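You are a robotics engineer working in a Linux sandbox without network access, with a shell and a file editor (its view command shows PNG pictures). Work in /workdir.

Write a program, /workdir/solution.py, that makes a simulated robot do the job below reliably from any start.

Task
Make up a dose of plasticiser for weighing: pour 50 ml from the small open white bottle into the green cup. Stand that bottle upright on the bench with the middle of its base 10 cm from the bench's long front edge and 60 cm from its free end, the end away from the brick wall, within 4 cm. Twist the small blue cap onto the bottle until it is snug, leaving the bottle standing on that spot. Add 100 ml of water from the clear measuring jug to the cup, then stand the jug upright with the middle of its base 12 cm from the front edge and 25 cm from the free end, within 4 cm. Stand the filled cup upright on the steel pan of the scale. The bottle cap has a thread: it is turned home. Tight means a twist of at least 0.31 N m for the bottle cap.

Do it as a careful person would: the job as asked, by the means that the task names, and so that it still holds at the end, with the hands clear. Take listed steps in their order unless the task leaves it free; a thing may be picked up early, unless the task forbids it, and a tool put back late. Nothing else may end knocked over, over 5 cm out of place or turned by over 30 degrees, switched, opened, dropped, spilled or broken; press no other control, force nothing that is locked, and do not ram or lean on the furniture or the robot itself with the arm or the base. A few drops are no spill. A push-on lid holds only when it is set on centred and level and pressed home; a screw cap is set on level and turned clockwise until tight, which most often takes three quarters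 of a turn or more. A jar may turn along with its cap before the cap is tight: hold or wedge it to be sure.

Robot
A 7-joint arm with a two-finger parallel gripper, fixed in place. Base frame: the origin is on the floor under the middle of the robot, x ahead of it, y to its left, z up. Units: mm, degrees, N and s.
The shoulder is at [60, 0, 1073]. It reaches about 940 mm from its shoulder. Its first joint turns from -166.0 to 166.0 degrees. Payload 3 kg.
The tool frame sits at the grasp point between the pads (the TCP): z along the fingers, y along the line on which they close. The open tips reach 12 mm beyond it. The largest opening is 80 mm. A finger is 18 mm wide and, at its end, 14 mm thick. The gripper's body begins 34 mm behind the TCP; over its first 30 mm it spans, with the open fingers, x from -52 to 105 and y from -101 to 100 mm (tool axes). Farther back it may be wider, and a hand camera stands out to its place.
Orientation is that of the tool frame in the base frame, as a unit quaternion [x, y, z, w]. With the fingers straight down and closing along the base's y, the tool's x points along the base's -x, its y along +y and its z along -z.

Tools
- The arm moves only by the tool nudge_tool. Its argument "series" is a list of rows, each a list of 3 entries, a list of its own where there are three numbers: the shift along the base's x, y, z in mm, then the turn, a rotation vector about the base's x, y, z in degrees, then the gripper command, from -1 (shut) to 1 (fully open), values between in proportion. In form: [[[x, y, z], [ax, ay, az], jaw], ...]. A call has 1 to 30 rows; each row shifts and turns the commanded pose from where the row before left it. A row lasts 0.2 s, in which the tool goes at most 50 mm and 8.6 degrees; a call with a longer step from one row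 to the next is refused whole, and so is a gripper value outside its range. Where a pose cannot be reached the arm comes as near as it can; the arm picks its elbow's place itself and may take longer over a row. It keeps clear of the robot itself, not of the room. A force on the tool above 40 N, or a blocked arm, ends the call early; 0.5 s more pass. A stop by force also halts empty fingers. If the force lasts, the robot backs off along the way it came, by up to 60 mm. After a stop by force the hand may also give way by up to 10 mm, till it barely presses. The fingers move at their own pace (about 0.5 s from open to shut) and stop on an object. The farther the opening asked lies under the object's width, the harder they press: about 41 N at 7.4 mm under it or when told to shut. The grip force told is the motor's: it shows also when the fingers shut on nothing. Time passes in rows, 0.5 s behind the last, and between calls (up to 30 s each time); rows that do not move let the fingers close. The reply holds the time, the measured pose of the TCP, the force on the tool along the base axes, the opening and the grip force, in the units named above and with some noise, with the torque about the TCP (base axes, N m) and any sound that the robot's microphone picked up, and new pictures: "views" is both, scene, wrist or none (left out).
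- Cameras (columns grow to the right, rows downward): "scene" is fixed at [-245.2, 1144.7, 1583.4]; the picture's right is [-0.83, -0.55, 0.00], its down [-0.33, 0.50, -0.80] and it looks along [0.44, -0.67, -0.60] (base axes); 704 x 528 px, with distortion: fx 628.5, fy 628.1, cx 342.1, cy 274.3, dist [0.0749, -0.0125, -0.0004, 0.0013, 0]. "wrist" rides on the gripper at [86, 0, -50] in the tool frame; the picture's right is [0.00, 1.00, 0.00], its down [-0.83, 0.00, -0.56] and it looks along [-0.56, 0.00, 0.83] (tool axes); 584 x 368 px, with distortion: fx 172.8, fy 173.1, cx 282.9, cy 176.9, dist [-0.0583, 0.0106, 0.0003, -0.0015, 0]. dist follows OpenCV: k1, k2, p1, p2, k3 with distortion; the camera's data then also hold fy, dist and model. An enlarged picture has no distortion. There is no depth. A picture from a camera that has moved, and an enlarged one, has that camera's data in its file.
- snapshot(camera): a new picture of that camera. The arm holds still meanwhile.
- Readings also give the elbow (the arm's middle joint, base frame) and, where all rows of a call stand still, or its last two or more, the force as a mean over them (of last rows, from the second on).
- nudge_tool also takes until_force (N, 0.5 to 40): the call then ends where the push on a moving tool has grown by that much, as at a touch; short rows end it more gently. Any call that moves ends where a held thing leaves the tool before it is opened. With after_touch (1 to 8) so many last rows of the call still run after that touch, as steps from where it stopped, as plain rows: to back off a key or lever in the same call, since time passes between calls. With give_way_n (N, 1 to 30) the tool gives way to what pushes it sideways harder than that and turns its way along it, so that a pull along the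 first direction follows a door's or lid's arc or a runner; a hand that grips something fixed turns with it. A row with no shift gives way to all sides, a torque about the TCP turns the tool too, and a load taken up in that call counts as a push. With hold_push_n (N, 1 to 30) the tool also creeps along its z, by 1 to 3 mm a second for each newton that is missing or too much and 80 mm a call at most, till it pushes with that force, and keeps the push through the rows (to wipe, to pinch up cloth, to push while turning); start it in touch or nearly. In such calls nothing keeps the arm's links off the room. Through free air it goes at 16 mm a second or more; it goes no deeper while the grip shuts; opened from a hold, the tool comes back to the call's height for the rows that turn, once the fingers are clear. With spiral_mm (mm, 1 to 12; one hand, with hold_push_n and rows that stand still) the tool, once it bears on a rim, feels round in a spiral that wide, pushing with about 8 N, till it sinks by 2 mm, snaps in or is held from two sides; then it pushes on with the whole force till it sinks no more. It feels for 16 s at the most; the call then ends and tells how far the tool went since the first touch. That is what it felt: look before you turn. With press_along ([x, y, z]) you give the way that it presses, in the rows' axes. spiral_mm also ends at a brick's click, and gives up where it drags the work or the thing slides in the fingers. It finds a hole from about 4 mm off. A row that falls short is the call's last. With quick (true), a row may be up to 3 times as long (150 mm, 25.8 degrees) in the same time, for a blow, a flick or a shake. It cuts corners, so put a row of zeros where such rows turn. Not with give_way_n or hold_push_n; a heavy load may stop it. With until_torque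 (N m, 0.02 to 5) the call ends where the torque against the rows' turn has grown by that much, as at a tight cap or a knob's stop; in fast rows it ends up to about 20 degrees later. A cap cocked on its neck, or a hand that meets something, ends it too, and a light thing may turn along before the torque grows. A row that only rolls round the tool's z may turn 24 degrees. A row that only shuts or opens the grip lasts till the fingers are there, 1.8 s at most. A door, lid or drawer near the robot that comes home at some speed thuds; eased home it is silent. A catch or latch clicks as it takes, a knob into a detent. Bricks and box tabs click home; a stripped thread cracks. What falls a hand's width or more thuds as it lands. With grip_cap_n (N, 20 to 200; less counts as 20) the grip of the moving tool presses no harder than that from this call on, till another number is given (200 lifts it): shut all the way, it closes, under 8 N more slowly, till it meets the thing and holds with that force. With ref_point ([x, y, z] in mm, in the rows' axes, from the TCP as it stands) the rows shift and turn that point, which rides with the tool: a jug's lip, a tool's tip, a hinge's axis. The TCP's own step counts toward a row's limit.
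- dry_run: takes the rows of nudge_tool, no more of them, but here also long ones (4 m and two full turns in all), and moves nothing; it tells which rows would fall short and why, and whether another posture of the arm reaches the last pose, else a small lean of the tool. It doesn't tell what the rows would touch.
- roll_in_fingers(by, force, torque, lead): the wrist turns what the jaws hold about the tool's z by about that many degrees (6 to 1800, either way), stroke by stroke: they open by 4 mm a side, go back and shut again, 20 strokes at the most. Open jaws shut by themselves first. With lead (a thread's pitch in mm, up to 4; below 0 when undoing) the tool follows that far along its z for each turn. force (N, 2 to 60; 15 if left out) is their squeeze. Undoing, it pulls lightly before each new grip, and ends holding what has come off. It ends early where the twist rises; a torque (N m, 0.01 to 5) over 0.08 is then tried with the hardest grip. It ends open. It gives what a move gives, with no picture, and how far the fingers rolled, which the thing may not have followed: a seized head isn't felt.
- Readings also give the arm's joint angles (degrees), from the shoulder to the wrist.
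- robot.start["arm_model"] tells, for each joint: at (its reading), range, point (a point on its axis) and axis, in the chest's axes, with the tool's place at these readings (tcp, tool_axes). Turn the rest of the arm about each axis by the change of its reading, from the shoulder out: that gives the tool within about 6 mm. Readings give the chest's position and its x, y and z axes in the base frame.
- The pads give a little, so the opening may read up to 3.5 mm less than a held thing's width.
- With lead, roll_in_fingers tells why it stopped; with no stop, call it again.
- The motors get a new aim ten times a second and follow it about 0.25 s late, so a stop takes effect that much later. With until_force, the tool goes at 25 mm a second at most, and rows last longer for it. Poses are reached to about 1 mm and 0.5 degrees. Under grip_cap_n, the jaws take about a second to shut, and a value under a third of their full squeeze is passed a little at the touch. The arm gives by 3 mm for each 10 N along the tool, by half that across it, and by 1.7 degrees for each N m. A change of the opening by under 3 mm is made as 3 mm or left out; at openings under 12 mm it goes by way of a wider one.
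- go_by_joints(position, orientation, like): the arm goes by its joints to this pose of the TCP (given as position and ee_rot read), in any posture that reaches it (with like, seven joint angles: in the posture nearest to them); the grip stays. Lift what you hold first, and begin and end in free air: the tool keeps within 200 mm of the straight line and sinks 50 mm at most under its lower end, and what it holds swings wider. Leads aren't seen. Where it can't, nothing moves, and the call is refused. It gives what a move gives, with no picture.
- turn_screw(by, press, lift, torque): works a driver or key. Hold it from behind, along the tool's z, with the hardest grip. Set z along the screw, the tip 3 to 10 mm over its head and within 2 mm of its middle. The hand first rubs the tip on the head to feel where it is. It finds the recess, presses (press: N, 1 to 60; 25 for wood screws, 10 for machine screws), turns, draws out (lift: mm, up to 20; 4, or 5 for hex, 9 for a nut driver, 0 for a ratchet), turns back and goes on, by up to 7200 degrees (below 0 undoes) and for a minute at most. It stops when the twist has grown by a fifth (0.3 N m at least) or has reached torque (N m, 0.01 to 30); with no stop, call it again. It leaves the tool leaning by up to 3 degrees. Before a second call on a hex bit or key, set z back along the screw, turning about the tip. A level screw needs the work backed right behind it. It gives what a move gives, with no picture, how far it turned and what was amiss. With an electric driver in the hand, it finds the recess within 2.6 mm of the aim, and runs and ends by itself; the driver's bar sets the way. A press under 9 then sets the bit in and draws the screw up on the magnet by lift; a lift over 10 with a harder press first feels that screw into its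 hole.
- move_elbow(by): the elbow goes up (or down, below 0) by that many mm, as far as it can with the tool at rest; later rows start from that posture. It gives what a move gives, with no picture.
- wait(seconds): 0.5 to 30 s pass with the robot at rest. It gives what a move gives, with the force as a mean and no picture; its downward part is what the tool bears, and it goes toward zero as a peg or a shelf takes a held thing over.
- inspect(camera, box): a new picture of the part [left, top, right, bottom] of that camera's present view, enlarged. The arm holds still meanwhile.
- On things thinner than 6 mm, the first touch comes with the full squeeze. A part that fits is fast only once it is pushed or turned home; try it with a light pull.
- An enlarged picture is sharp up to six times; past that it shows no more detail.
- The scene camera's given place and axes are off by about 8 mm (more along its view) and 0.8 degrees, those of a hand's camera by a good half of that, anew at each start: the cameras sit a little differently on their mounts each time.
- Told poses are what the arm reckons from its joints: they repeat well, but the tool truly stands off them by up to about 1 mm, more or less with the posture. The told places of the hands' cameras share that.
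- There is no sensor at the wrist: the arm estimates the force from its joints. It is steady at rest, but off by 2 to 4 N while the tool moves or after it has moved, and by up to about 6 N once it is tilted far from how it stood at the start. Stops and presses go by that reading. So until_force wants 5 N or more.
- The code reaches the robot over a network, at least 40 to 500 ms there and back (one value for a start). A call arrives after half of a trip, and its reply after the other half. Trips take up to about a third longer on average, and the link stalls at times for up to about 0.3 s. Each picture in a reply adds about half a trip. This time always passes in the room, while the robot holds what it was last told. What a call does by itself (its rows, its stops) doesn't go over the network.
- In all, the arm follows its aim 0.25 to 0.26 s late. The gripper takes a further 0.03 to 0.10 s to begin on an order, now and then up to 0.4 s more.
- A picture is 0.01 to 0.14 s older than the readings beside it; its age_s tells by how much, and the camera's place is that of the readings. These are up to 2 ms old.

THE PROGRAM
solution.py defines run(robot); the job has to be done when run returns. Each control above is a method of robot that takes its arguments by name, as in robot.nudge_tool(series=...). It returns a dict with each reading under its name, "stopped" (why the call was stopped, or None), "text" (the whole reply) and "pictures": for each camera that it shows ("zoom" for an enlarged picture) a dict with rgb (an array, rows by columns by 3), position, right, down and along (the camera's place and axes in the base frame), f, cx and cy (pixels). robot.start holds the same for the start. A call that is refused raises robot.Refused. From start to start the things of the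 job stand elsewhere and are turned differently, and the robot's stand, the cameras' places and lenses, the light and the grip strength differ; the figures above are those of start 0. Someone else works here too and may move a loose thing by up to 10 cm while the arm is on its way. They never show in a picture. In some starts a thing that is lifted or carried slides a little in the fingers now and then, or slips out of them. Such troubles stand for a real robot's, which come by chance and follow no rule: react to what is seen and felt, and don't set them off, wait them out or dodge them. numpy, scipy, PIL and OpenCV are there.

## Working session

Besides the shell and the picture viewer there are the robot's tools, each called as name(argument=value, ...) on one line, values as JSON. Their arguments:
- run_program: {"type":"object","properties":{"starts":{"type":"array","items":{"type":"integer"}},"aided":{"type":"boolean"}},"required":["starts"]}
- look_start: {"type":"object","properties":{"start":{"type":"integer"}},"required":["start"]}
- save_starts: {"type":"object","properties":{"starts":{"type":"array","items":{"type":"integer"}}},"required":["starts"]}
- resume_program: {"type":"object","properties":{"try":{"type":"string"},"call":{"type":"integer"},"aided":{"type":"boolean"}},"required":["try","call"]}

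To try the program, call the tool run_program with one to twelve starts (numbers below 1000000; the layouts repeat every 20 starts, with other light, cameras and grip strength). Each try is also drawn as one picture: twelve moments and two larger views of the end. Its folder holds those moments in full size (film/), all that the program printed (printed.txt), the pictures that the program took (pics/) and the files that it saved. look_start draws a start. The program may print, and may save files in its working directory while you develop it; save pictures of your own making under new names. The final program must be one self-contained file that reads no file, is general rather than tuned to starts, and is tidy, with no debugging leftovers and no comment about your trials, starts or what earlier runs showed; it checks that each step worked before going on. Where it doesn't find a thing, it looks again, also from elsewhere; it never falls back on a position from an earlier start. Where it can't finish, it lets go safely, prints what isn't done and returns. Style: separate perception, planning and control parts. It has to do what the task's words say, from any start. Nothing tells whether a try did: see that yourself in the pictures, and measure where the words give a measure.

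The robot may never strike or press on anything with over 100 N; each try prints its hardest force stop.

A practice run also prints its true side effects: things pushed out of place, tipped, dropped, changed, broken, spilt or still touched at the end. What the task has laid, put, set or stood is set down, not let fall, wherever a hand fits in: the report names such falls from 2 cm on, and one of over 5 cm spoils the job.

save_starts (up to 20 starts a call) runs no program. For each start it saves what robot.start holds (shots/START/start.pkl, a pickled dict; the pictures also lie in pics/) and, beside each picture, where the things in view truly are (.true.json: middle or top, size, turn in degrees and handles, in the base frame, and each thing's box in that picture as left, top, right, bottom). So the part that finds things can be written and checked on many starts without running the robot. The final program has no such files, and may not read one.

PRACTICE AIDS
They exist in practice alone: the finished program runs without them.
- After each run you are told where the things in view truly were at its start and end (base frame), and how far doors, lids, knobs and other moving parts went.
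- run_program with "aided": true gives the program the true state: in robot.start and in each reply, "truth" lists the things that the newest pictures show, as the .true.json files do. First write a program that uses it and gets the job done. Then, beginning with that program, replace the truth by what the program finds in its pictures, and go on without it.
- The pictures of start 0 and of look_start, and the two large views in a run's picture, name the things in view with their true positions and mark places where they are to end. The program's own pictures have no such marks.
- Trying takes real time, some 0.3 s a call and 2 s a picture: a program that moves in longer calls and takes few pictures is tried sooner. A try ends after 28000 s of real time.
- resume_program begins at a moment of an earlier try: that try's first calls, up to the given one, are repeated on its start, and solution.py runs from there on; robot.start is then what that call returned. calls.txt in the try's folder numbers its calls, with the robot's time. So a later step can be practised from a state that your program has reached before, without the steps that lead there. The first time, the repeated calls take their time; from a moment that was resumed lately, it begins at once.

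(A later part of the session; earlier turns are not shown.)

```bash
cd /workdir; cat src/50_hands.py
```

```text
class Loose(Trouble):
    """A thing has slid so far in the fingers that it is to be put down and gripped anew."""


def exceeds(slide, limits):
    return np.linalg.norm(slide[:3]) >= limits[0] or abs(slide[3]) >= limits[1]


class Handler:
    """Takes things up and puts them down, checking by eye and by touch."""

    SLIDE = {"bottle": (3.0, 1.8), "jug": (4.0, 2.5), "cap": (2.5, 4.0)}     # the least shift and turn that count
    LOOSE = {"bottle": (8.0, 6.0), "jug": (7.0, 9.0), "cap": (6.5, 4.0)}     # those that call for a new grip
    LEAST_SUPPORT = {"bottle": 0.42, "jug": 0.3, "cap": 0.45}
    NEW_GRIPS = 10

    def __init__(self, arm, observer, planner):
        self.arm, self.observer, self.planner, self.scene = arm, observer, planner, planner.scene
        self.grip = None        # how the hand holds something, if it does
        self.key = None         # that thing's stance
        self.origin = None      # where it stood
        self.taken = None       # its pose in the tool when it was gripped
        self.looks = None       # that pose as the camera saw it
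        self.slide = None       # how it has slid since
        self.hold_seen = True   # whether the last look showed that
        self.new_grips = collections.Counter()

    @property
    def held(self):
        """The held thing's name and its present pose."""
        return self.grip.name, self.arm.tool @ self.grip.held

    def go_to_hover(self, plans):
        """Open the fingers and go to the start of the best of these plans. Gives that plan, or None."""
        plans = [plan for plan in plans if plan.hover is not None]
        choice = plans and self.planner.best_way(self.arm.joints, np.array([plan.hover for plan in plans]),
                                                 np.array([plan.merit for plan in plans]), self.arm.gap)
        if not choice:
            return None
        self.arm.grip(plans[choice[0]].grip.opening)
        self.arm.swing(choice[1])
        return plans[choice[0]]

    def pick(self, name, planning):
        """Find a thing, take it up in the best way that planning offers and give that plan."""
        for _ in range(4):
            self.observer.locate(name)
            self.observer.check_others(name)
            plan = self.go_to_hover(planning())
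            if plan is not None and self.take(plan.grip, plan.yaw):
                return plan
        raise Trouble(f"the {name} could not be taken up")

    def take(self, grip, yaw):
        """From the hover go in, grip and lift a little; back out if the thing has moved or isn't held."""
        arm, scene, name = self.arm, self.scene, grip.name
        planned, passed = scene.foot[name], []
        for offset in grip.way_in:
            passed.append(grip.tool_at(upright_key(scene.foot[name], yaw), offset))
            arm.glide(passed[-1], 120.0)
            seen = self.observer.confirm(name, scene.foot[name], yaw, strictness=0.75)
            turned = name == "jug" and abs(wrap(scene.yaw[name] - yaw)) > 8.0
            if not seen or turned or np.linalg.norm(scene.foot[name] - planned) > 9.0:
                break
        else:
            key = upright_key(scene.foot[name], yaw)
            arm.glide(grip.tool_at(key, grip.way_in[-1]))
            if not arm.press(grip.tool_at(key)[:3, 3] - arm.aim[:3, 3], 9.0, 4.0):
                if self.close_on(grip, key):
                    return True
            arm.grip(grip.opening)
        arm.glide(np.array(passed[::-1]), 120.0)
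        return False

    def pinch(self, grip):
        self.arm.grip(SHUT)
        return grip.gap[0] <= self.arm.gap <= grip.gap[1]

    def close_on(self, grip, key):
        """Shut the fingers, note how the thing looks in them and try the hold with a small lift.

        The cap is pinched twice, a quarter turn apart, which brings it onto the tool's axis.
        """
        if not self.pinch(grip):
            return False
        if grip.name in self.SLIDE:
            self.looks = slid(fit_held(self.view_hold(grip), grip.name, grip.held)[0], grip.held)[0]
        if grip.name == "cap":
            first, key = key, key + [0.0, 0.0, 0.0, 90.0, 0.0]
            self.arm.grip(self.arm.gap + 5.0)
            self.arm.grip(grip.opening)
            self.arm.glide(np.array([grip.tool_at(each, 25.0 * UP) for each in (first, key)]), 80.0, 40.0)
            self.arm.glide(grip.tool_at(key), 30.0)
            if not self.pinch(grip):
                return False
        self.grip, self.key, self.origin = copy.copy(grip), key, key[:3]
        self.taken, self.slide, self.hold_seen = grip.held, np.zeros(4), True
        del self.scene.foot[grip.name]
        self.lift(12.0, 30.0)
        return True

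    def lift(self, height, speed=50.0):
        self.carry([np.r_[self.key[:2], max(self.key[2], self.origin[2] + height), self.key[3:]]], speed)

    def carry(self, keys, speed=120.0, turn_speed=28.0):
        """Take the held thing through key stances."""
        keys = np.array([self.key] + list(keys))
        try:
            self.arm.glide(key_path(keys[None], self.grip.held, 20.0, 4.0)[0], speed, turn_speed)
            self.key = keys[-1]
        except Trouble:
            self.key = key_of(self.held[1], self.key[3])
            raise
        finally:
            self.check_hold()

    def check_hold(self):
        if self.arm.gap < self.grip.gap[0] or "left the tool" in (self.arm.reading["stopped"] or ""):
            name, self.grip = self.grip.name, None
            self.scene.foot[name] = np.r_[self.key[:2], BENCH_Z]
            raise Trouble(f"the {name} slipped out of the fingers")

    def view_hold(self, grip):
        foot = (self.arm.tool @ grip.held)[:3, 3]
        return self.observer.close_up_of("cap", foot, 10.0) if grip.name == "cap" else self.observer.wide()

    def watch_hold(self):
        """Look how the thing sits in the fingers and allow for any slide. Tells whether it has slid."""
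        name = self.grip.name
        if name not in self.SLIDE:
            return False
        slide, rating, gain = fit_held(self.view_hold(self.grip), name, self.looks, self.slide)
        self.hold_seen = rating > self.LEAST_SUPPORT[name]
        if rating < 0.75 * self.LEAST_SUPPORT[name] or gain < 0.06 or not exceeds(slide - self.slide, self.SLIDE[name]):
            return False
        self.slide, self.grip.held = slide, slid(slide, self.taken)[0]
        return True

    def demand_firm_hold(self):
        name = self.grip.name
        if (exceeds(self.slide, self.LOOSE[name]) or not self.hold_seen) and self.new_grips[name] < self.NEW_GRIPS:
            self.new_grips[name] += 1
            raise Loose(f"the {name} no longer sits as it was gripped")

    def put_down(self, goal):
        """Carry the held thing to a goal, set it down and draw the hand back."""
        name = self.grip.name
        height = {"cup": CUP_CARRY_HEIGHT, "cap": CAP_CARRY_HEIGHT}.get(name, CARRY_HEIGHT)
        if abs(self.key[4]) < 5.0:
            self.lift(height - (self.origin[2] - BENCH_Z))
        merits, paths = placings(self.planner, self.grip, self.arm.joints[None], self.key[None], goal, height)
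        if merits[0] < 0.0:
            raise Trouble(f"there is no free way for the {name}")
        self.carry(paths[0, 1:4])
        self.watch_hold()
        self.carry(paths[0, 4:], 80.0)
        self.set_down(goal[2])

    def set_down(self, level):
        """Lower the held thing until it stands, let go and draw the hand back."""
        arm, grip = self.arm, self.grip
        self.watch_hold()
        self.carry([np.r_[self.key[:2], level + 25.0, self.key[3], 0.0]], 50.0)
        for _ in range(3):
            touched = arm.press(-45.0 * UP, 8.0, 1.5)
            self.check_hold()
            if touched and self.held[1][2, 3] < level + 4.0:
                break
        if not touched:
            raise Trouble(f"the {grip.name} found nothing to stand on")
        self.scene.foot[grip.name], self.scene.yaw[grip.name] = np.r_[self.held[1][:2, 3], level], self.key[3]
        self.grip = None
        arm.grip(grip.opening)
        turned = stance(upright_key(np.zeros(3), self.key[3]))
        arm.glide(np.array([pose(carried(turned, offset)) @ arm.aim for offset in grip.way_in[::-1]]), 100.0)

    def let_go(self):
        """After a mishap: stand whatever is still in the fingers on the bench and take the hand clear."""
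        arm = self.arm
        try:
            if self.grip is not None:
                self.observer.check_others(held=self.held)
                self.put_down(free_spot(self.planner, self.grip.name, np.r_[self.origin[:2], BENCH_Z], 60.0)[0])
                return
        except Trouble:
            if self.grip is not None:
                self.carry([np.r_[self.key[:4], 0.0]])
                self.scene.foot[self.grip.name], self.grip = np.r_[self.key[:2], BENCH_Z], None
        arm.aim = arm.tool
        if arm.opening == SHUT and arm.gap > 0.6 and arm.reading["gripper_force"] > 5.0:
            for _ in range(5):
                if arm.press(-75.0 * UP, 8.0, 2.5):
                    break
        if arm.opening == SHUT:
            arm.grip(OPEN if arm.gap > 8.0 or arm.tool[2, 2] > -0.7 else 30.0)
        self.draw_back()

    def draw_back(self):
        """Leave along the fingers and rise, unless there is more room straight up."""
        arm = self.arm
        back, rise = -70.0 * arm.tool[:3, 2], max(BENCH_Z + 260.0 - arm.tool[2, 3], 10.0) * UP
        ways = np.array([[pose(offset) @ arm.aim for offset in np.r_[np.linspace(0.0 * first, first, 4), np.linspace(first, last, 6)]]
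                         for first, last in ((back, back * [1.0, 1.0, 0.0] + np.maximum(rise, back * UP)), (0.3 * rise, rise))])
        near = tuple(name for name, foot in self.scene.foot.items() if np.linalg.norm((foot - arm.tool[:3, 3])[:2]) < 70.0)
        safety = self.planner.follow(np.array([arm.joints] * 2), ways, arm.gap, touching=near + ("bench",))[0]
        arm.glide(ways[int(safety[0] < min(safety[1], 0.2))], 80.0)


class Doser:
    """Pours a dose into the cup in dips and reads the level between them.

    While much is missing, the vessel runs dry at each tilt, so that its shape limits what can come out.
    The rest is topped up in short dips.
    """

    FIRST_TILT = {"bottle": 75.0, "jug": 54.0}      # up to which even a well filled vessel keeps everything
    TILT_DOUBT = {"bottle": 1.4, "jug": 1.8}        # how well the tilt is known from one hold to another
    SHORT_SHARE = {"bottle": 0.6, "jug": 0.85}      # of what could flow out, that does so in a short dip
    LONG_DIP, SHORT_DIP = 7.0, 0.5                  # s
    TOP_UP = 20.0
    CLOSE_ENOUGH = (2.2, 3.5)                       # in a steady hold; after a slide

    def __init__(self, handler, name, amount):
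        self.handler, self.name, self.amount = handler, name, amount
        self.arm, self.observer, self.scene = handler.arm, handler.observer, handler.scene
        self.tilt = self.FIRST_TILT[name]           # up to which the vessel keeps everything in its present hold
        self.sure_tilt = self.tilt                  # the same in any hold
        self.reached = None                         # the tilt of a dip that is yet to be gauged
        self.short = False                          # whether that was a short one
        self.dry_dips = 0
        self.before = None                          # what the cup held at first
        self.poured = 0.0

    @property
    def missing(self):
        return self.amount - self.poured

    def pour(self, goal):
        """With the vessel in the hand, pour until the dose is in the cup."""
        handler = self.handler
        pouring, course = Pouring(handler.planner, handler.grip, goal), None
        self.tilt, self.reached = self.sure_tilt, None
        handler.lift(CARRY_HEIGHT)
        for _ in range(40):
            if course is None:
                course = self.go_to_gauge(pouring)
            has_slid = self.follow_hold(pouring.gauge_key(*course))
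            if not self.gauge():
                course = None
            elif self.missing < self.CLOSE_ENOUGH[has_slid]:
                return
            elif self.tilt > pouring.high - 1.0:
                raise Trouble(f"the {self.name} has run empty after {self.poured:.0f} ml")
            else:
                handler.demand_firm_hold()
                self.dip(pouring, *course)
        raise Trouble(f"only {self.poured:.0f} ml have come out of the {self.name}")

    def follow_hold(self, key):
        """If the vessel has slid, bring it back to this stance and count only on what is sure of its tilts."""
        handler = self.handler
        has_slid = handler.watch_hold()
        if not handler.hold_seen:
            self.reached = None
        if has_slid:
            sag = key[4] - key_of(handler.held[1], key[3])[4]
            self.tilt, self.reached = self.sure_tilt, self.reached and self.reached - max(sag, 0.0)
            handler.carry([key], 50.0, 10.0)
        return has_slid

    def go_to_gauge(self, pouring):
        """Choose the heading to pour in and go where the camera looks into the cup: (yaw, side)."""
        merit, _, yaw, side = pouring.headings(self.arm.joints[None], self.handler.key[None])
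        if merit < 0.0:
            raise Trouble(f"there is no room to pour from the {self.name}")
        self.handler.carry(pouring.to_gauge(self.handler.key, yaw, side)[1:])
        return yaw, side

    def gauge(self):
        """Read how much has been poured. If the cup has been moved, find it again instead and say no."""
        handler, cup = self.handler, self.scene.foot["cup"]
        view = self.observer.confirm("cup", cup, reach=12.0, held=handler.held)
        if view is None:
            if not self.observer.spot("cup", held=handler.held):
                aside = handler.key + np.r_[90.0 * heading(bearing(handler.key[:3] - cup)) + 40.0 * UP, 0.0, 0.0]
                if handler.grip.rate(handler.planner, self.arm.joints, [[handler.key, aside]])[0][0] > 0.0:
                    handler.carry([aside])
                if not self.observer.spot("cup", held=handler.held):
                    raise Trouble("the cup is no longer in view")
            return False
        level = read_level(view, self.scene.foot["cup"])
        if level is None or cup_volume(level) < (self.before or 0.0) + self.poured - 8.0:
            raise Trouble("the level in the cup is not to be seen")
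        self.note(cup_volume(level))
        return True

    def note(self, volume):
        """Take in what the cup holds; a short dip has left some of what could flow at its tilt."""
        self.before = volume if self.before is None else self.before
        gain, self.poured = volume - self.before - self.poured, volume - self.before
        if self.reached is not None:
            left = max(gain, 0.0) * (1.0 / self.SHORT_SHARE[self.name] - 1.0) * self.short
            self.tilt = max(next_tilt(self.name, self.reached, -left), self.tilt if gain < 1.5 else self.sure_tilt)
            self.sure_tilt = max(self.sure_tilt, self.tilt - self.TILT_DOUBT[self.name])
            self.dry_dips = min(self.dry_dips + 1, 3) if self.short and gain < 1.5 else 0
            self.reached = None

    def dip(self, pouring, yaw, side):
        """Tilt the vessel over the cup by as much as the missing amount allows, and come back."""
        handler, short = self.handler, self.missing <= self.TOP_UP
        amount = 0.8 * self.missing / self.SHORT_SHARE[self.name] + 2.5 * self.dry_dips if short else 0.88 * self.missing - 7.0
        tilt = next_tilt(self.name, self.tilt, amount)
        way = pouring.dip(yaw, side, max(self.tilt - 5.0, pouring.low))
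        handler.carry(way[1:])
        handler.carry(pouring.tilting(yaw, handler.key[4], tilt - 0.8), turn_speed=4.0)
        lag = handler.key[4] - key_of(handler.held[1], yaw)[4]
        handler.carry([pour_key(self.name, pouring.cup, yaw, tilt + lag)], turn_speed=2.0)
        self.arm.rest(self.SHORT_DIP if short else self.LONG_DIP)
        self.reached, self.short = key_of(handler.held[1], yaw)[4], short
        handler.carry(pouring.tilting(yaw, handler.key[4], way[-1][4]) + way[::-1])


class Capper:
    """Sets the cap on the bottle, runs it down its thread and tightens it."""

    RUNNING_PUSH = 12.0
    FIRM_PUSH = 37.0        # the bench's friction under this push is what holds the bottle against the twist
    TWIST_ERROR = 0.05      # how far the arm's reading of the twist may be off
    PECKS = sorted(itertools.product((0.0, 2.0, -2.0, 4.0, -4.0), (0.0, 1.8, -1.8), [0.0]), key=np.linalg.norm)

    def __init__(self, handler):
        self.handler = handler
        self.arm, self.observer, self.planner, self.scene = handler.arm, handler.observer, handler.planner, handler.scene
        self.grip = cap_grip()
        self.sank = []          # for each turn on the thread, whether the cap went down
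        self.twist = 0.0
        self.begun = False

    @property
    def roll(self):
        return np.degrees(self.arm.joints[6])

    def set_on(self):
        """Fetch the cap and seat it level on the neck."""
        handler = self.handler
        handler.pick("cap", lambda: cap_plans(self.planner))
        handler.lift(CAP_CARRY_HEIGHT, 80.0)
        over = upright_key(self.scene.foot["bottle"], handler.key[3], CAP_CARRY_HEIGHT)
        if handler.grip.rate(self.planner, self.arm.joints, [[handler.key, over]])[0][0] < 0.0:
            raise Trouble("there is no free way for the cap")
        handler.carry([over])
        self.seat(self.sight_mouth())
        self.scene.capped = True
        handler.grip = None

    def sight_mouth(self):
        """The middle of the mouth, seen from two sides so that the camera's own errors cancel."""
        handler, feet = self.handler, []
        for turn in (self.roll - STROKE[0] - 180.0, 180.0):
            handler.carry([handler.key + [0.0, 0.0, 0.0, turn, 0.0]], turn_speed=40.0)
            foot = self.scene.foot["bottle"]
            view = self.observer.close_up(foot + circle(MOUTH_RADIUS + 12.0, 12) + HEIGHT["bottle"] * UP)
            foot, rating = fit_mouth(view, foot)
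            if rating < 0.4:
                raise Trouble("the bottle's mouth is not where it stood")
            feet.append(foot + (self.arm.tool - view.tool)[:3, 3] * [1.0, 1.0, 0.0])
        self.scene.foot["bottle"] = np.mean(feet, 0)
        return self.scene.foot["bottle"] + HEIGHT["bottle"] * UP

    def seat(self, mouth):
        """Lower the cap over the neck; where it meets the rim, try again close by, chiefly along the pads."""
        handler, yaw = self.handler, self.handler.key[3]
        handler.watch_hold()
        handler.demand_firm_hold()
        for offset in carried(pose(turn=yaw * UP), self.PECKS):
            handler.carry([upright_key(mouth + offset, yaw, 4.0)], 40.0)
            handler.carry([upright_key(mouth + offset, yaw, -4.5)], 10.0)
            if self.arm.tool[2, 3] - self.arm.aim[2, 3] < 1.4:
                self.arm.bear_down(self.RUNNING_PUSH)
                if mouth[2] - 18.0 < handler.held[1][2, 3] < mouth[2] - 4.5:
                    return
                self.arm.bear_down(0.0)
            handler.carry([upright_key(mouth + offset, yaw, 4.0)], 30.0)
        handler.lift(CAP_CARRY_HEIGHT)
        raise Trouble("the cap does not go over the neck")

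    def come_back(self):
        """Return to a cap that already sits on the bottle."""
        foot = self.observer.locate("bottle") + CAP_HOME * UP
        if self.handler.go_to_hover(plans_over_cap(self.planner, foot)) is None:
            raise Trouble("there is no free way to the cap")

    def release(self):
        """Take the push off, so that no finger drags the cap along, and open."""
        self.arm.shift(self.arm.tool[:3, 3] - self.arm.aim[:3, 3] + 2.5 * UP, 30.0)
        self.arm.grip(self.grip.opening)

    def regrip(self):
        """Let go, turn back to the start of a stroke and grip the cap anew, level and with the whole pads."""
        arm = self.arm
        self.release()
        foot, yaw = self.scene.foot["bottle"] + CAP_HOME * UP, bearing(arm.aim[:3, 0])
        keys = [upright_key(foot, yaw + turn) for turn in (0.0, 0.0, self.roll - STROKE[0])]
        arm.glide(key_path([keys], self.grip.held)[0], 60.0, 40.0)
        if arm.press(-4.0 * UP, 9.0):
            raise Trouble("the fingers met the bottle")
        if not self.handler.pinch(self.grip):
            raise Trouble("the fingers missed the cap")

    def turn(self, angle, push, drop=0.0, step=8.0):
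        """Turn the cap on under a push. Gives how far it sank, or None if that was cut short."""
        arm = self.arm
        if self.roll + angle > STROKE[1] + 10.0 or arm.tool[2, 3] < BENCH_Z + CAP_HOME + 3.0:
            self.regrip()
        steady = abs(arm.push - push) < 5.0 or arm.bear_down(push, 0.8 if push > 30.0 else 2.0)
        before = arm.tool[2, 3]
        if not steady or arm.twist(angle, drop, step):
            self.regrip()
            return None
        self.scene.foot["bottle"] = np.r_[arm.tool[:2, 3], BENCH_Z]
        return before - arm.tool[2, 3]

    def run_down(self):
        """Turn the cap under a light push until it has gone down its thread and sinks no more."""
        drop = THREAD_LEAD * 70.0 / 360.0
        for _ in range(14):
            sunk = self.turn(70.0, self.RUNNING_PUSH, drop)
            if sunk is not None:
                self.sank.append(sunk > 0.45 * drop)
            if sum(self.sank) >= 2 and not any(self.sank[-2:]):
                return
        raise Trouble("the cap does not run down its thread")

    def mean_twist(self, push, count):
        """The twist that the arm reads as it turns the cap on in small steps under this push."""
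        twists = []
        for _ in range(2 * count):
            if self.turn(4.0, push, step=2.0) is not None:
                twists.append(self.arm.reading["wrist_torque"][2])
            if len(twists) == count:
                return np.mean(twists[3:])
        raise Trouble("the push on the cap does not stay steady")

    def tighten(self):
        """Press the bottle onto the bench and turn until it has been dragged round for a while."""
        self.regrip()
        idle = self.mean_twist(0.0, 14)
        for _ in range(3):
            self.twist = max(self.twist, self.mean_twist(self.FIRM_PUSH, 18) - idle)
            if self.twist > TIGHT:
                return
        if self.twist < TIGHT - self.TWIST_ERROR:
            raise Trouble(f"the cap's twist came to only {self.twist:.2f} N m")

    def close(self):
        """Do what is left to do of the capping, and take the hand clear."""
        if self.scene.capped:
            self.come_back()
        else:
            self.set_on()
        try:
            self.regrip()
            self.run_down()
            self.tighten()
        finally:
            self.release()
            self.arm.shift(90.0 * UP)
```

```bash
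cd /workdir; cat src/10_model.py src/40_control.py src/45_observer.py
```

```text
"""Dose plasticiser and water into the green cup, cap the bottle and stand the cup on the scale.

The file has five parts: the known shapes, perception, planning, control, and the job itself.
Lengths are in mm, angles in degrees (joint angles in radians), volumes in ml.
"""
import collections
import copy
import itertools

import cv2
import numpy as np
from scipy.ndimage import map_coordinates
from scipy.optimize import least_squares
from scipy.spatial.transform import Rotation

# ======================================================================================
# The task and the shapes of its things
# ======================================================================================

PLASTICISER_DOSE = 50.0
WATER_DOSE = 100.0
SPOTS = {"bottle": (600.0, 100.0), "jug": (250.0, 120.0)}       # from the bench's free end, from its front edge
SPOT_TOLERANCE = 40.0
TIGHT = 0.31                        # N m

BENCH_Z = 850.0
PAN_Z = 955.0
PAN_SIZE = (316.0, 230.0)
SCALE_FRONT = (196.0, 36.0)         # the housing's front edge: ahead of the pan's middle, over the bench

# Outlines of the round things as (radius, height) from the foot up.
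OUTLINE = {
    "bottle": np.array([[35.0, 0.0], [35.0, 115.0], [16.0, 145.0], [16.0, 165.0]]),
    "cup": np.array([[39.0, 0.0], [51.85, 85.0]]),
    "jug": np.array([[50.0, 0.0], [60.0, 145.0]]),
    "cap": np.array([[18.4, 0.0], [18.4, 16.0]]),
}
HEIGHT = {name: outline[-1, 1] for name, outline in OUTLINE.items()}
INNER = {"bottle": np.array([[33.5, 3.0], [33.5, 114.0], [14.2, 145.0], [14.2, 165.0]]),
         "jug": np.array([[47.5, 4.0], [57.5, 145.0]])}
CAP_HOME = 152.0                    # the height of the cap's lower edge when it is screwed down
THREAD_LEAD = 4.5
JUG_SPOUT = 70.5                    # the spout's tip from the jug's axis
JUG_HANDLE = (89.0, 102.5, 10.0)    # inner and outer face from the axis, half width
JUG_HANDLE_Z = (27.0, 138.0)

UP = np.array([0.0, 0.0, 1.0])


class Trouble(Exception):
    """A step did not work out."""


def heading(angle):
    """Level unit vector(s) at this angle from the base's x."""
    angle = np.radians(angle)
    return np.stack([np.cos(angle), np.sin(angle), np.zeros_like(angle)], -1)


def bearing(vector):
    return float(np.degrees(np.arctan2(vector[1], vector[0])))


def wrap(angle):
    return (angle + 180.0) % 360.0 - 180.0


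def pose(position=(0.0, 0.0, 0.0), turn=(0.0, 0.0, 0.0)):
    """4 x 4 pose from a position and a rotation vector."""
    result = np.eye(4)
    result[:3, :3] = Rotation.from_rotvec(turn, degrees=True).as_matrix()
    result[:3, 3] = position
    return result


def aimed_pose(position, z, x):
    """Pose with its z along one direction and its x as near to another as can be."""
    z = np.asarray(z, float) / np.linalg.norm(z)
    x = np.asarray(x, float) - z * (z @ x)
    x /= np.linalg.norm(x)
    result = pose(position)
    result[:3, :3] = np.column_stack([x, np.cross(z, x), z])
    return result


def stance(keys):
    """Pose(s) of a vessel from (x, y, z, yaw, tilt): its foot, where it pours to, how far it leans."""
    keys = np.asarray(keys, float)
    yaw, tilt = np.radians(keys[..., 3]), np.radians(keys[..., 4])
    cy, sy, ct, st = np.cos(yaw), np.sin(yaw), np.cos(tilt), np.sin(tilt)
    result = np.zeros(keys.shape[:-1] + (4, 4))
    result[..., :3, 0] = np.stack([cy * ct, sy * ct, -st], -1)
    result[..., :3, 1] = np.stack([-sy, cy, 0 * cy], -1)
    result[..., :3, 2] = np.stack([cy * st, sy * st, ct], -1)
    result[..., :3, 3] = keys[..., :3]
    result[..., 3, 3] = 1.0
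    return result


def key_of(frame, yaw):
    """The stance nearest to a pose, its yaw taken near a given one."""
    yaw = yaw + wrap(bearing(frame[:3, 1]) - 90.0 - yaw)
    return np.r_[frame[:3, 3], yaw, np.degrees(np.arctan2(frame[:3, 2] @ heading(yaw), frame[2, 2]))]


def carried(frame, points):
    """Points given in a frame, expressed in that frame's parent."""
    return np.asarray(points, float) @ frame[:3, :3].T + frame[:3, 3]


def turn_between(start, end):
    """Rotation vector(s) in the base's axes that lead from one pose to the other."""
    relative = end[..., :3, :3] @ np.swapaxes(start[..., :3, :3], -1, -2)
    return Rotation.from_matrix(relative.reshape(-1, 3, 3)).as_rotvec(degrees=True).reshape(relative.shape[:-1])


def blend(start, end, shares):
    """Poses on the straight way between two poses."""
    shares = np.asarray(shares, float)[:, None]
    result = np.tile(np.eye(4), (len(shares), 1, 1))
    result[:, :3, 3] = start[..., :3, 3] + shares * (end[..., :3, 3] - start[..., :3, 3])
    result[:, :3, :3] = (Rotation.from_rotvec(shares * turn_between(start, end), degrees=True).as_matrix()
                         @ start[..., :3, :3])
    return result


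def circle(radius, count, start=0.0, end=360.0):
    return radius * heading(np.linspace(start, end, count, endpoint=False))


class Bench:
    """The bench's own axes: u from the free end along the front edge, v from that edge inward."""

    def __init__(self, corner, yaw):
        self.yaw = yaw
        self.frame = pose([corner[0], corner[1], BENCH_Z], [0.0, 0.0, yaw])

    def point(self, u, v, height=0.0):
        return carried(self.frame, [u, v, height])

    def local(self, points):
        return (np.asarray(points) - self.frame[:3, 3]) @ self.frame[:3, :3]


class Scene:
    """What is known of the workplace: the bench, the pan's middle, and each thing's foot and yaw."""

    def __init__(self, bench=None):
        self.bench = bench
        self.pan = None
        self.foot = {}
        self.yaw = {}
        self.capped = False


# ======================================================================================
# Control
# ======================================================================================

OPEN = 80.0
SHUT = 0.0


class Arm:
    """Moves the tool along paths and keeps track of the commanded pose."""

    def __init__(self, robot):
        self.robot = robot
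        self.reading = robot.start
        self.aim = self.tool
        self.opening = robot.start["finger_gap"] if robot.start["gripper_force"] < 5.0 else SHUT

    @property
    def tool(self):
        return pose(self.reading["position"], Rotation.from_quat(self.reading["ee_rot"]).as_rotvec(degrees=True))

    @property
    def joints(self):
        return np.radians(self.reading["joint angles"])

    @property
    def gap(self):
        return self.reading["finger_gap"]

    @property
    def push(self):
        """How hard the tool presses down."""
        return self.reading["force"][2]

    def call(self, control, **arguments):
        try:
            self.reading = getattr(self.robot, control)(**arguments)
        except self.robot.Refused as refusal:
            raise Trouble(f"a move was refused ({refusal})") from refusal

    def send(self, poses, **options):
        """One row for each pose. Gives why the call ended early, or None."""
        jaw = float(np.clip(self.opening / 40.0 - 1.0, -1.0, 1.0))
        before = np.concatenate([self.aim[None], poses[:-1]])
        shifts, turns = poses[:, :3, 3] - before[:, :3, 3], turn_between(before, poses)
        rows = [[shift.round(3).tolist(), turn.round(3).tolist(), jaw] for shift, turn in zip(shifts, turns)]
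        self.call("nudge_tool", series=rows, **options)
        cut = self.reading["stopped"] or ("out of reach" if "out of reach" in self.reading["text"] else None)
        self.aim = self.tool if cut else poses[-1].copy()
        return cut

    def glide(self, path, speed=150.0, turn_speed=30.0):
        """Follow a path with a soft start and stop."""
        path = np.concatenate([self.aim[None], np.reshape(path, (-1, 4, 4))])
        spans = np.maximum(np.linalg.norm(np.diff(path[:, :3, 3], axis=0), axis=1) / speed,
                           np.linalg.norm(turn_between(path[:-1], path[1:]), axis=1) / turn_speed)
        clock = np.concatenate([[0.0], np.cumsum(spans + 1e-6)])
        calls = int(np.ceil(clock[-1] / 5.4))
        count = int(np.ceil(clock[-1] / calls / 0.2)) + (2 if clock[-1] > 0.3 else 0)
        weights = np.minimum(1.0, np.minimum(np.arange(1, count + 1), np.arange(count, 0, -1)) / 3.0)
        for call in range(calls):
            times = (call + np.cumsum(weights) / weights.sum()) * clock[-1] / calls
            place = np.interp(times, clock, np.arange(len(path)))
            piece = np.minimum(place.astype(int), len(path) - 2)
            cut = self.send(blend(path[piece], path[piece + 1], place - piece))
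            if cut:
                raise Trouble(f"a move was cut short ({cut})")

    def shift(self, offset, speed=100.0):
        self.glide(pose(offset) @ self.aim, speed)

    def press(self, offset, force=6.0, step=2.0):
        """Creep along an offset until the tool meets something; tells whether it did."""
        count = int(np.clip(np.ceil(np.linalg.norm(offset) / step), 1, 30))
        path = blend(self.aim, pose(offset) @ self.aim, np.arange(1, count + 1) / count)
        return self.send(path, until_force=force) is not None

    def bear_down(self, force, slack=2.0):
        """Press down with this force, giving way to the side; tells whether the tool does."""
        for _ in range(10):
            if abs(force - self.push) < slack:
                return True
            aside = np.r_[self.reading["force"][:2], 0.0]
            step = 0.15 * aside * (np.linalg.norm(aside) > 2.5) - np.clip(0.37 * (force - self.push), -12.0, 7.0) * UP
            if self.send(np.stack([pose(step) @ self.aim] * 5)):
                break
        return False

    def twist(self, angle, drop=0.0, step=8.0):
        """Turn the tool clockwise about the vertical while it sinks. Gives why that ended early, or None."""
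        count = int(np.ceil(abs(angle) / step))
        centre = self.aim[:3, 3]
        return self.send(np.array([pose(centre - share * drop * UP, -share * angle * UP) @ pose(-centre) @ self.aim
                                   for share in np.arange(1, count + 1) / count]))

    def grip(self, opening):
        self.opening = opening
        self.send(np.stack([self.aim] * 2))

    def swing(self, way):
        """Go by the joints through these postures, in hops short enough to stay on the planned way."""
        for end in way:
            start = self.joints
            hops = int(np.ceil(np.abs(end - start).max() / np.radians(70.0) + 1e-6))
            for hop in range(1, hops + 1):
                joints = start + (end - start) * hop / hops
                target = chain(joints)[0, 7]
                self.call("go_by_joints", position=target[:3, 3].tolist(), like=np.degrees(joints).tolist(),
                          orientation=Rotation.from_matrix(target[:3, :3]).as_quat().tolist())
                self.aim = self.tool
                if self.reading["stopped"]:
                    raise Trouble(f"a move was cut short ({self.reading['stopped']})")

    def rest(self, seconds):
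        self.call("wait", seconds=float(seconds))


class Observer:
    """Takes the hand's camera to where it can see, and keeps the scene up to date."""

    LOOK_HEIGHT = 370.0
    ALONG_THE_BENCH = (250.0, 500.0, 750.0, 1000.0)

    def __init__(self, arm, planner):
        self.arm, self.planner, self.scene = arm, planner, planner.scene
        first = arm.robot.start["pictures"]["wrist"]
        self.mount = Mount(np.linalg.inv(arm.tool) @ camera_pose(first))
        self.camera = self.view_of(first)
        self.yaws = []

    def view_of(self, picture):
        return View(picture, self.mount, self.arm.gap)

    def wide(self):
        return self.view_of(self.arm.robot.snapshot(camera="wrist")["pictures"]["wrist"])

    def enlarged(self, low, high):
        size = np.array(self.camera.hidden.shape[::-1])
        half = np.clip((np.clip(high, 0, size) - np.clip(low, 0, size)) / 2.0, size / 12.0, size / 2.0)
        middle = np.clip((np.clip(high, 0, size) + np.clip(low, 0, size)) / 2.0, half, size - half)
        box = np.round(np.r_[middle - half, middle + half]).astype(int).tolist()
        return self.view_of(self.arm.robot.inspect(camera="wrist", box=box)["pictures"]["zoom"])

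    def doubled(self):
        """The middle of the picture, twice as large."""
        size = np.array(self.camera.hidden.shape[::-1])
        return self.enlarged(size * 0.24, size * 0.74)

    def close_up(self, points):
        self.camera.told = self.arm.tool @ self.mount.in_tool
        pixels = self.camera.project(points)
        return self.enlarged(pixels.min(0) - 4.0, pixels.max(0) + 4.0)

    def close_up_of(self, name, foot, margin=16.0):
        extra = 40.0 * (name == "jug")
        return self.close_up(np.vstack([foot + circle(radius + margin + extra * (height > 0.0), 12) + height * UP
                                        for radius, height in OUTLINE[name]]))

    def go_to_view(self, camera, target):
        """Aim the camera at a target, turned otherwise than for the last looks; tells whether it could."""
        way = self.planner.way_to_view(self.arm.joints, camera, target, self.arm.gap, self.yaws[-3:])
        if way is not None:
            self.arm.swing(way)
            self.yaws.append(bearing((self.arm.tool @ self.mount.in_tool)[:3, 1]))
        return way is not None

    def go_over(self, place, height=LOOK_HEIGHT):
        """Look down on a place, from nearer to the robot if it must be."""
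        inward = heading(bearing(ARM_FOOT - place))
        return any(self.go_to_view(place + (height + rise) * UP + back * inward, place)
                   for rise, back in ((0.0, 0.0), (0.0, 90.0), (60.0, -60.0), (0.0, 180.0)))

    # ---- the things of the job

    def face(self, name):
        """What a thing is told by, and how high over its foot that is: a capped bottle by its cap."""
        return ("cap", CAP_HOME * UP) if name == "bottle" and self.scene.capped else (name, 0.0 * UP)

    def confirm(self, name, foot, yaw=None, reach=8.0, held=None, strictness=1.0):
        """Take a close look where a thing should stand and note it if it does. Gives that picture, or None."""
        shape, rise = self.face(name)
        view = self.close_up_of(shape, foot + rise)
        if held is not None:
            view = view.without_thing(*held)
        foot, yaw, rating = fit_thing(view, shape, foot + rise, yaw, reach)
        if rating < strictness * LEAST_SUPPORT[shape] or (shape == "bottle" and not has_dark_mouth(view, foot)):
            return None
        self.scene.foot[name], self.scene.yaw[name] = foot - rise, yaw
        return view

    def spot(self, name, view=None, held=None):
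        """Seek a thing from where the arm is; tells whether it was seen."""
        scene = self.scene
        if name in scene.foot and self.confirm(name, scene.foot[name], held=held):
            return True
        view = view or self.wide()
        if held is not None:
            view = view.without_thing(*held)
        shape, rise = self.face(name)
        level = scene.foot[name][2] if name in scene.foot else BENCH_Z
        frame = pose(rise + (level - BENCH_Z) * UP) @ (scene.bench.frame if scene.bench else pose(BENCH_Z * UP))
        x, y, _ = eye_in(frame, view)
        ys = np.arange(10.0, 340.0, 2.0) if scene.bench and level < PAN_Z else np.arange(y - 350.0, y + 350.0, 2.0)
        found = likely_feet(view, shape, frame, np.arange(x - 350.0, x + 350.0, 2.0), ys)
        return any(self.confirm(name, foot - rise, reach=12.0, held=held)
                   for foot, _, rating in found if rating > 0.6 * LEAST_SUPPORT[shape])

    def locate(self, name):
        """Find a thing from above: where it was last seen, else anywhere along the bench."""
        scene = self.scene
        places = [scene.bench.point(u, 140.0) for u in self.ALONG_THE_BENCH]
        if name in scene.foot:
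            places = [scene.foot[name]] + sorted(places, key=lambda place: np.linalg.norm(place - scene.foot[name]))
        for place in places:
            if self.go_over(place) and self.spot(name):
                if np.linalg.norm(scene.foot[name] - place) < 60.0 or not self.go_over(scene.foot[name]) or self.spot(name):
                    return scene.foot[name]
        raise Trouble(f"the {name} is not to be seen")

    def check_others(self, name=None, held=None):
        """Follow up the other things in view that no longer stand where they stood."""
        view = self.wide() if held is None else self.wide().without_thing(*held)
        for other, foot in list(self.scene.foot.items()):
            shape, rise = self.face(other)
            shows = np.isfinite(view.sample("light", foot + rise + circle(40.0, 8) + HEIGHT[shape] * UP)).all()
            if other != name and shows:
                if fit_thing(view, shape, foot + rise, self.scene.yaw.get(other))[2] < 0.8 * LEAST_SUPPORT[shape]:
                    self.spot(other, view, held)

    # ---- the first look round

    def find_cup(self):
        """Bring the camera over the cup, led by the start pictures or else by a look round."""
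        level, span = pose(BENCH_Z * UP), np.arange(-900.0, 1000.0, 6.0)
        found = [each for view in (View(self.arm.robot.start["pictures"]["scene"]), self.camera)
                 for each in likely_feet(view, "cup", level, span, span)]
        places = [foot for foot, _, rating in sorted(found, key=lambda each: -each[2])[:2] if rating > 0.4]
        around = bearing(self.arm.tool[:3, 3] - ARM_FOOT) + np.array([0.0, 50.0, -50.0, 100.0, -100.0])
        places += list(ARM_FOOT * [1.0, 1.0, 0.0] + BENCH_Z * UP + 430.0 * heading(around))
        for place in places:
            if self.go_over(place, 420.0) and self.spot("cup"):
                if np.linalg.norm(self.scene.foot["cup"] - place) < 100.0 or self.go_over(self.scene.foot["cup"], 420.0):
                    return
        raise Trouble("the cup is not to be seen")

    def find_bench(self):
        """Find the front edge from over the cup and follow it to the free end. Gives the pictures taken."""
        cup, views = self.scene.foot["cup"], []
        for _ in range(3):
            views += [self.doubled(), self.wide()]
            bench, rating = find_front(views[-1], cup)
            if rating > 0.4:
                break
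            self.go_over(cup, 450.0)
        else:
            raise Trouble("the bench's front edge is not to be seen")
        self.scene.bench = Bench(bench.point(-900.0, 0.0), bench.yaw)
        for along in (-260.0, -400.0, -150.0, -520.0):
            if self.go_over(bench.point(along, 140.0), 390.0):
                views += [self.doubled(), self.wide()]
                corner, rating = find_corner(views[-1:], bench)
                if rating > 0.53:
                    self.scene.bench = corner
                    return views
        raise Trouble("the bench's free end is not to be seen")

    def find_pan(self):
        bench = self.scene.bench
        for u, v, height in ((340.0, 260.0, 430.0), (450.0, 290.0, 440.0), (260.0, 230.0, 470.0)):
            if self.go_to_view(bench.point(u, v, height), bench.point(u, 520.0, PAN_Z - BENCH_Z)):
                pan, rating = find_pan([self.wide()], bench)
                if rating > 0.6:
                    self.scene.pan = pan
                    return
        raise Trouble("the scale's pan is not to be seen")

    def survey(self):
        """Find the bench, the pan and all things of the job, and learn how the camera sits."""
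        scene = self.scene
        self.find_cup()
        views = self.find_bench()
        self.mount.learn(views[::2], scene.bench)
        self.spot("jug", views[-1])
        self.find_pan()
        for u, height in ((760.0, 390.0), (580.0, 310.0)):
            if self.go_over(scene.bench.point(u, 130.0), height):
                views += [self.doubled(), self.wide()]
                self.mount.learn(views[-2:-1], scene.bench)
                for name in ("bottle", "cap"):
                    if name not in scene.foot:
                        self.spot(name, views[-1])
        scene.bench = refit_bench(views[1::2], scene.bench)
        self.spot("cup", views[-1])
        for name in ("jug", "cap", "bottle"):
            if name not in scene.foot:
                self.locate(name)
```

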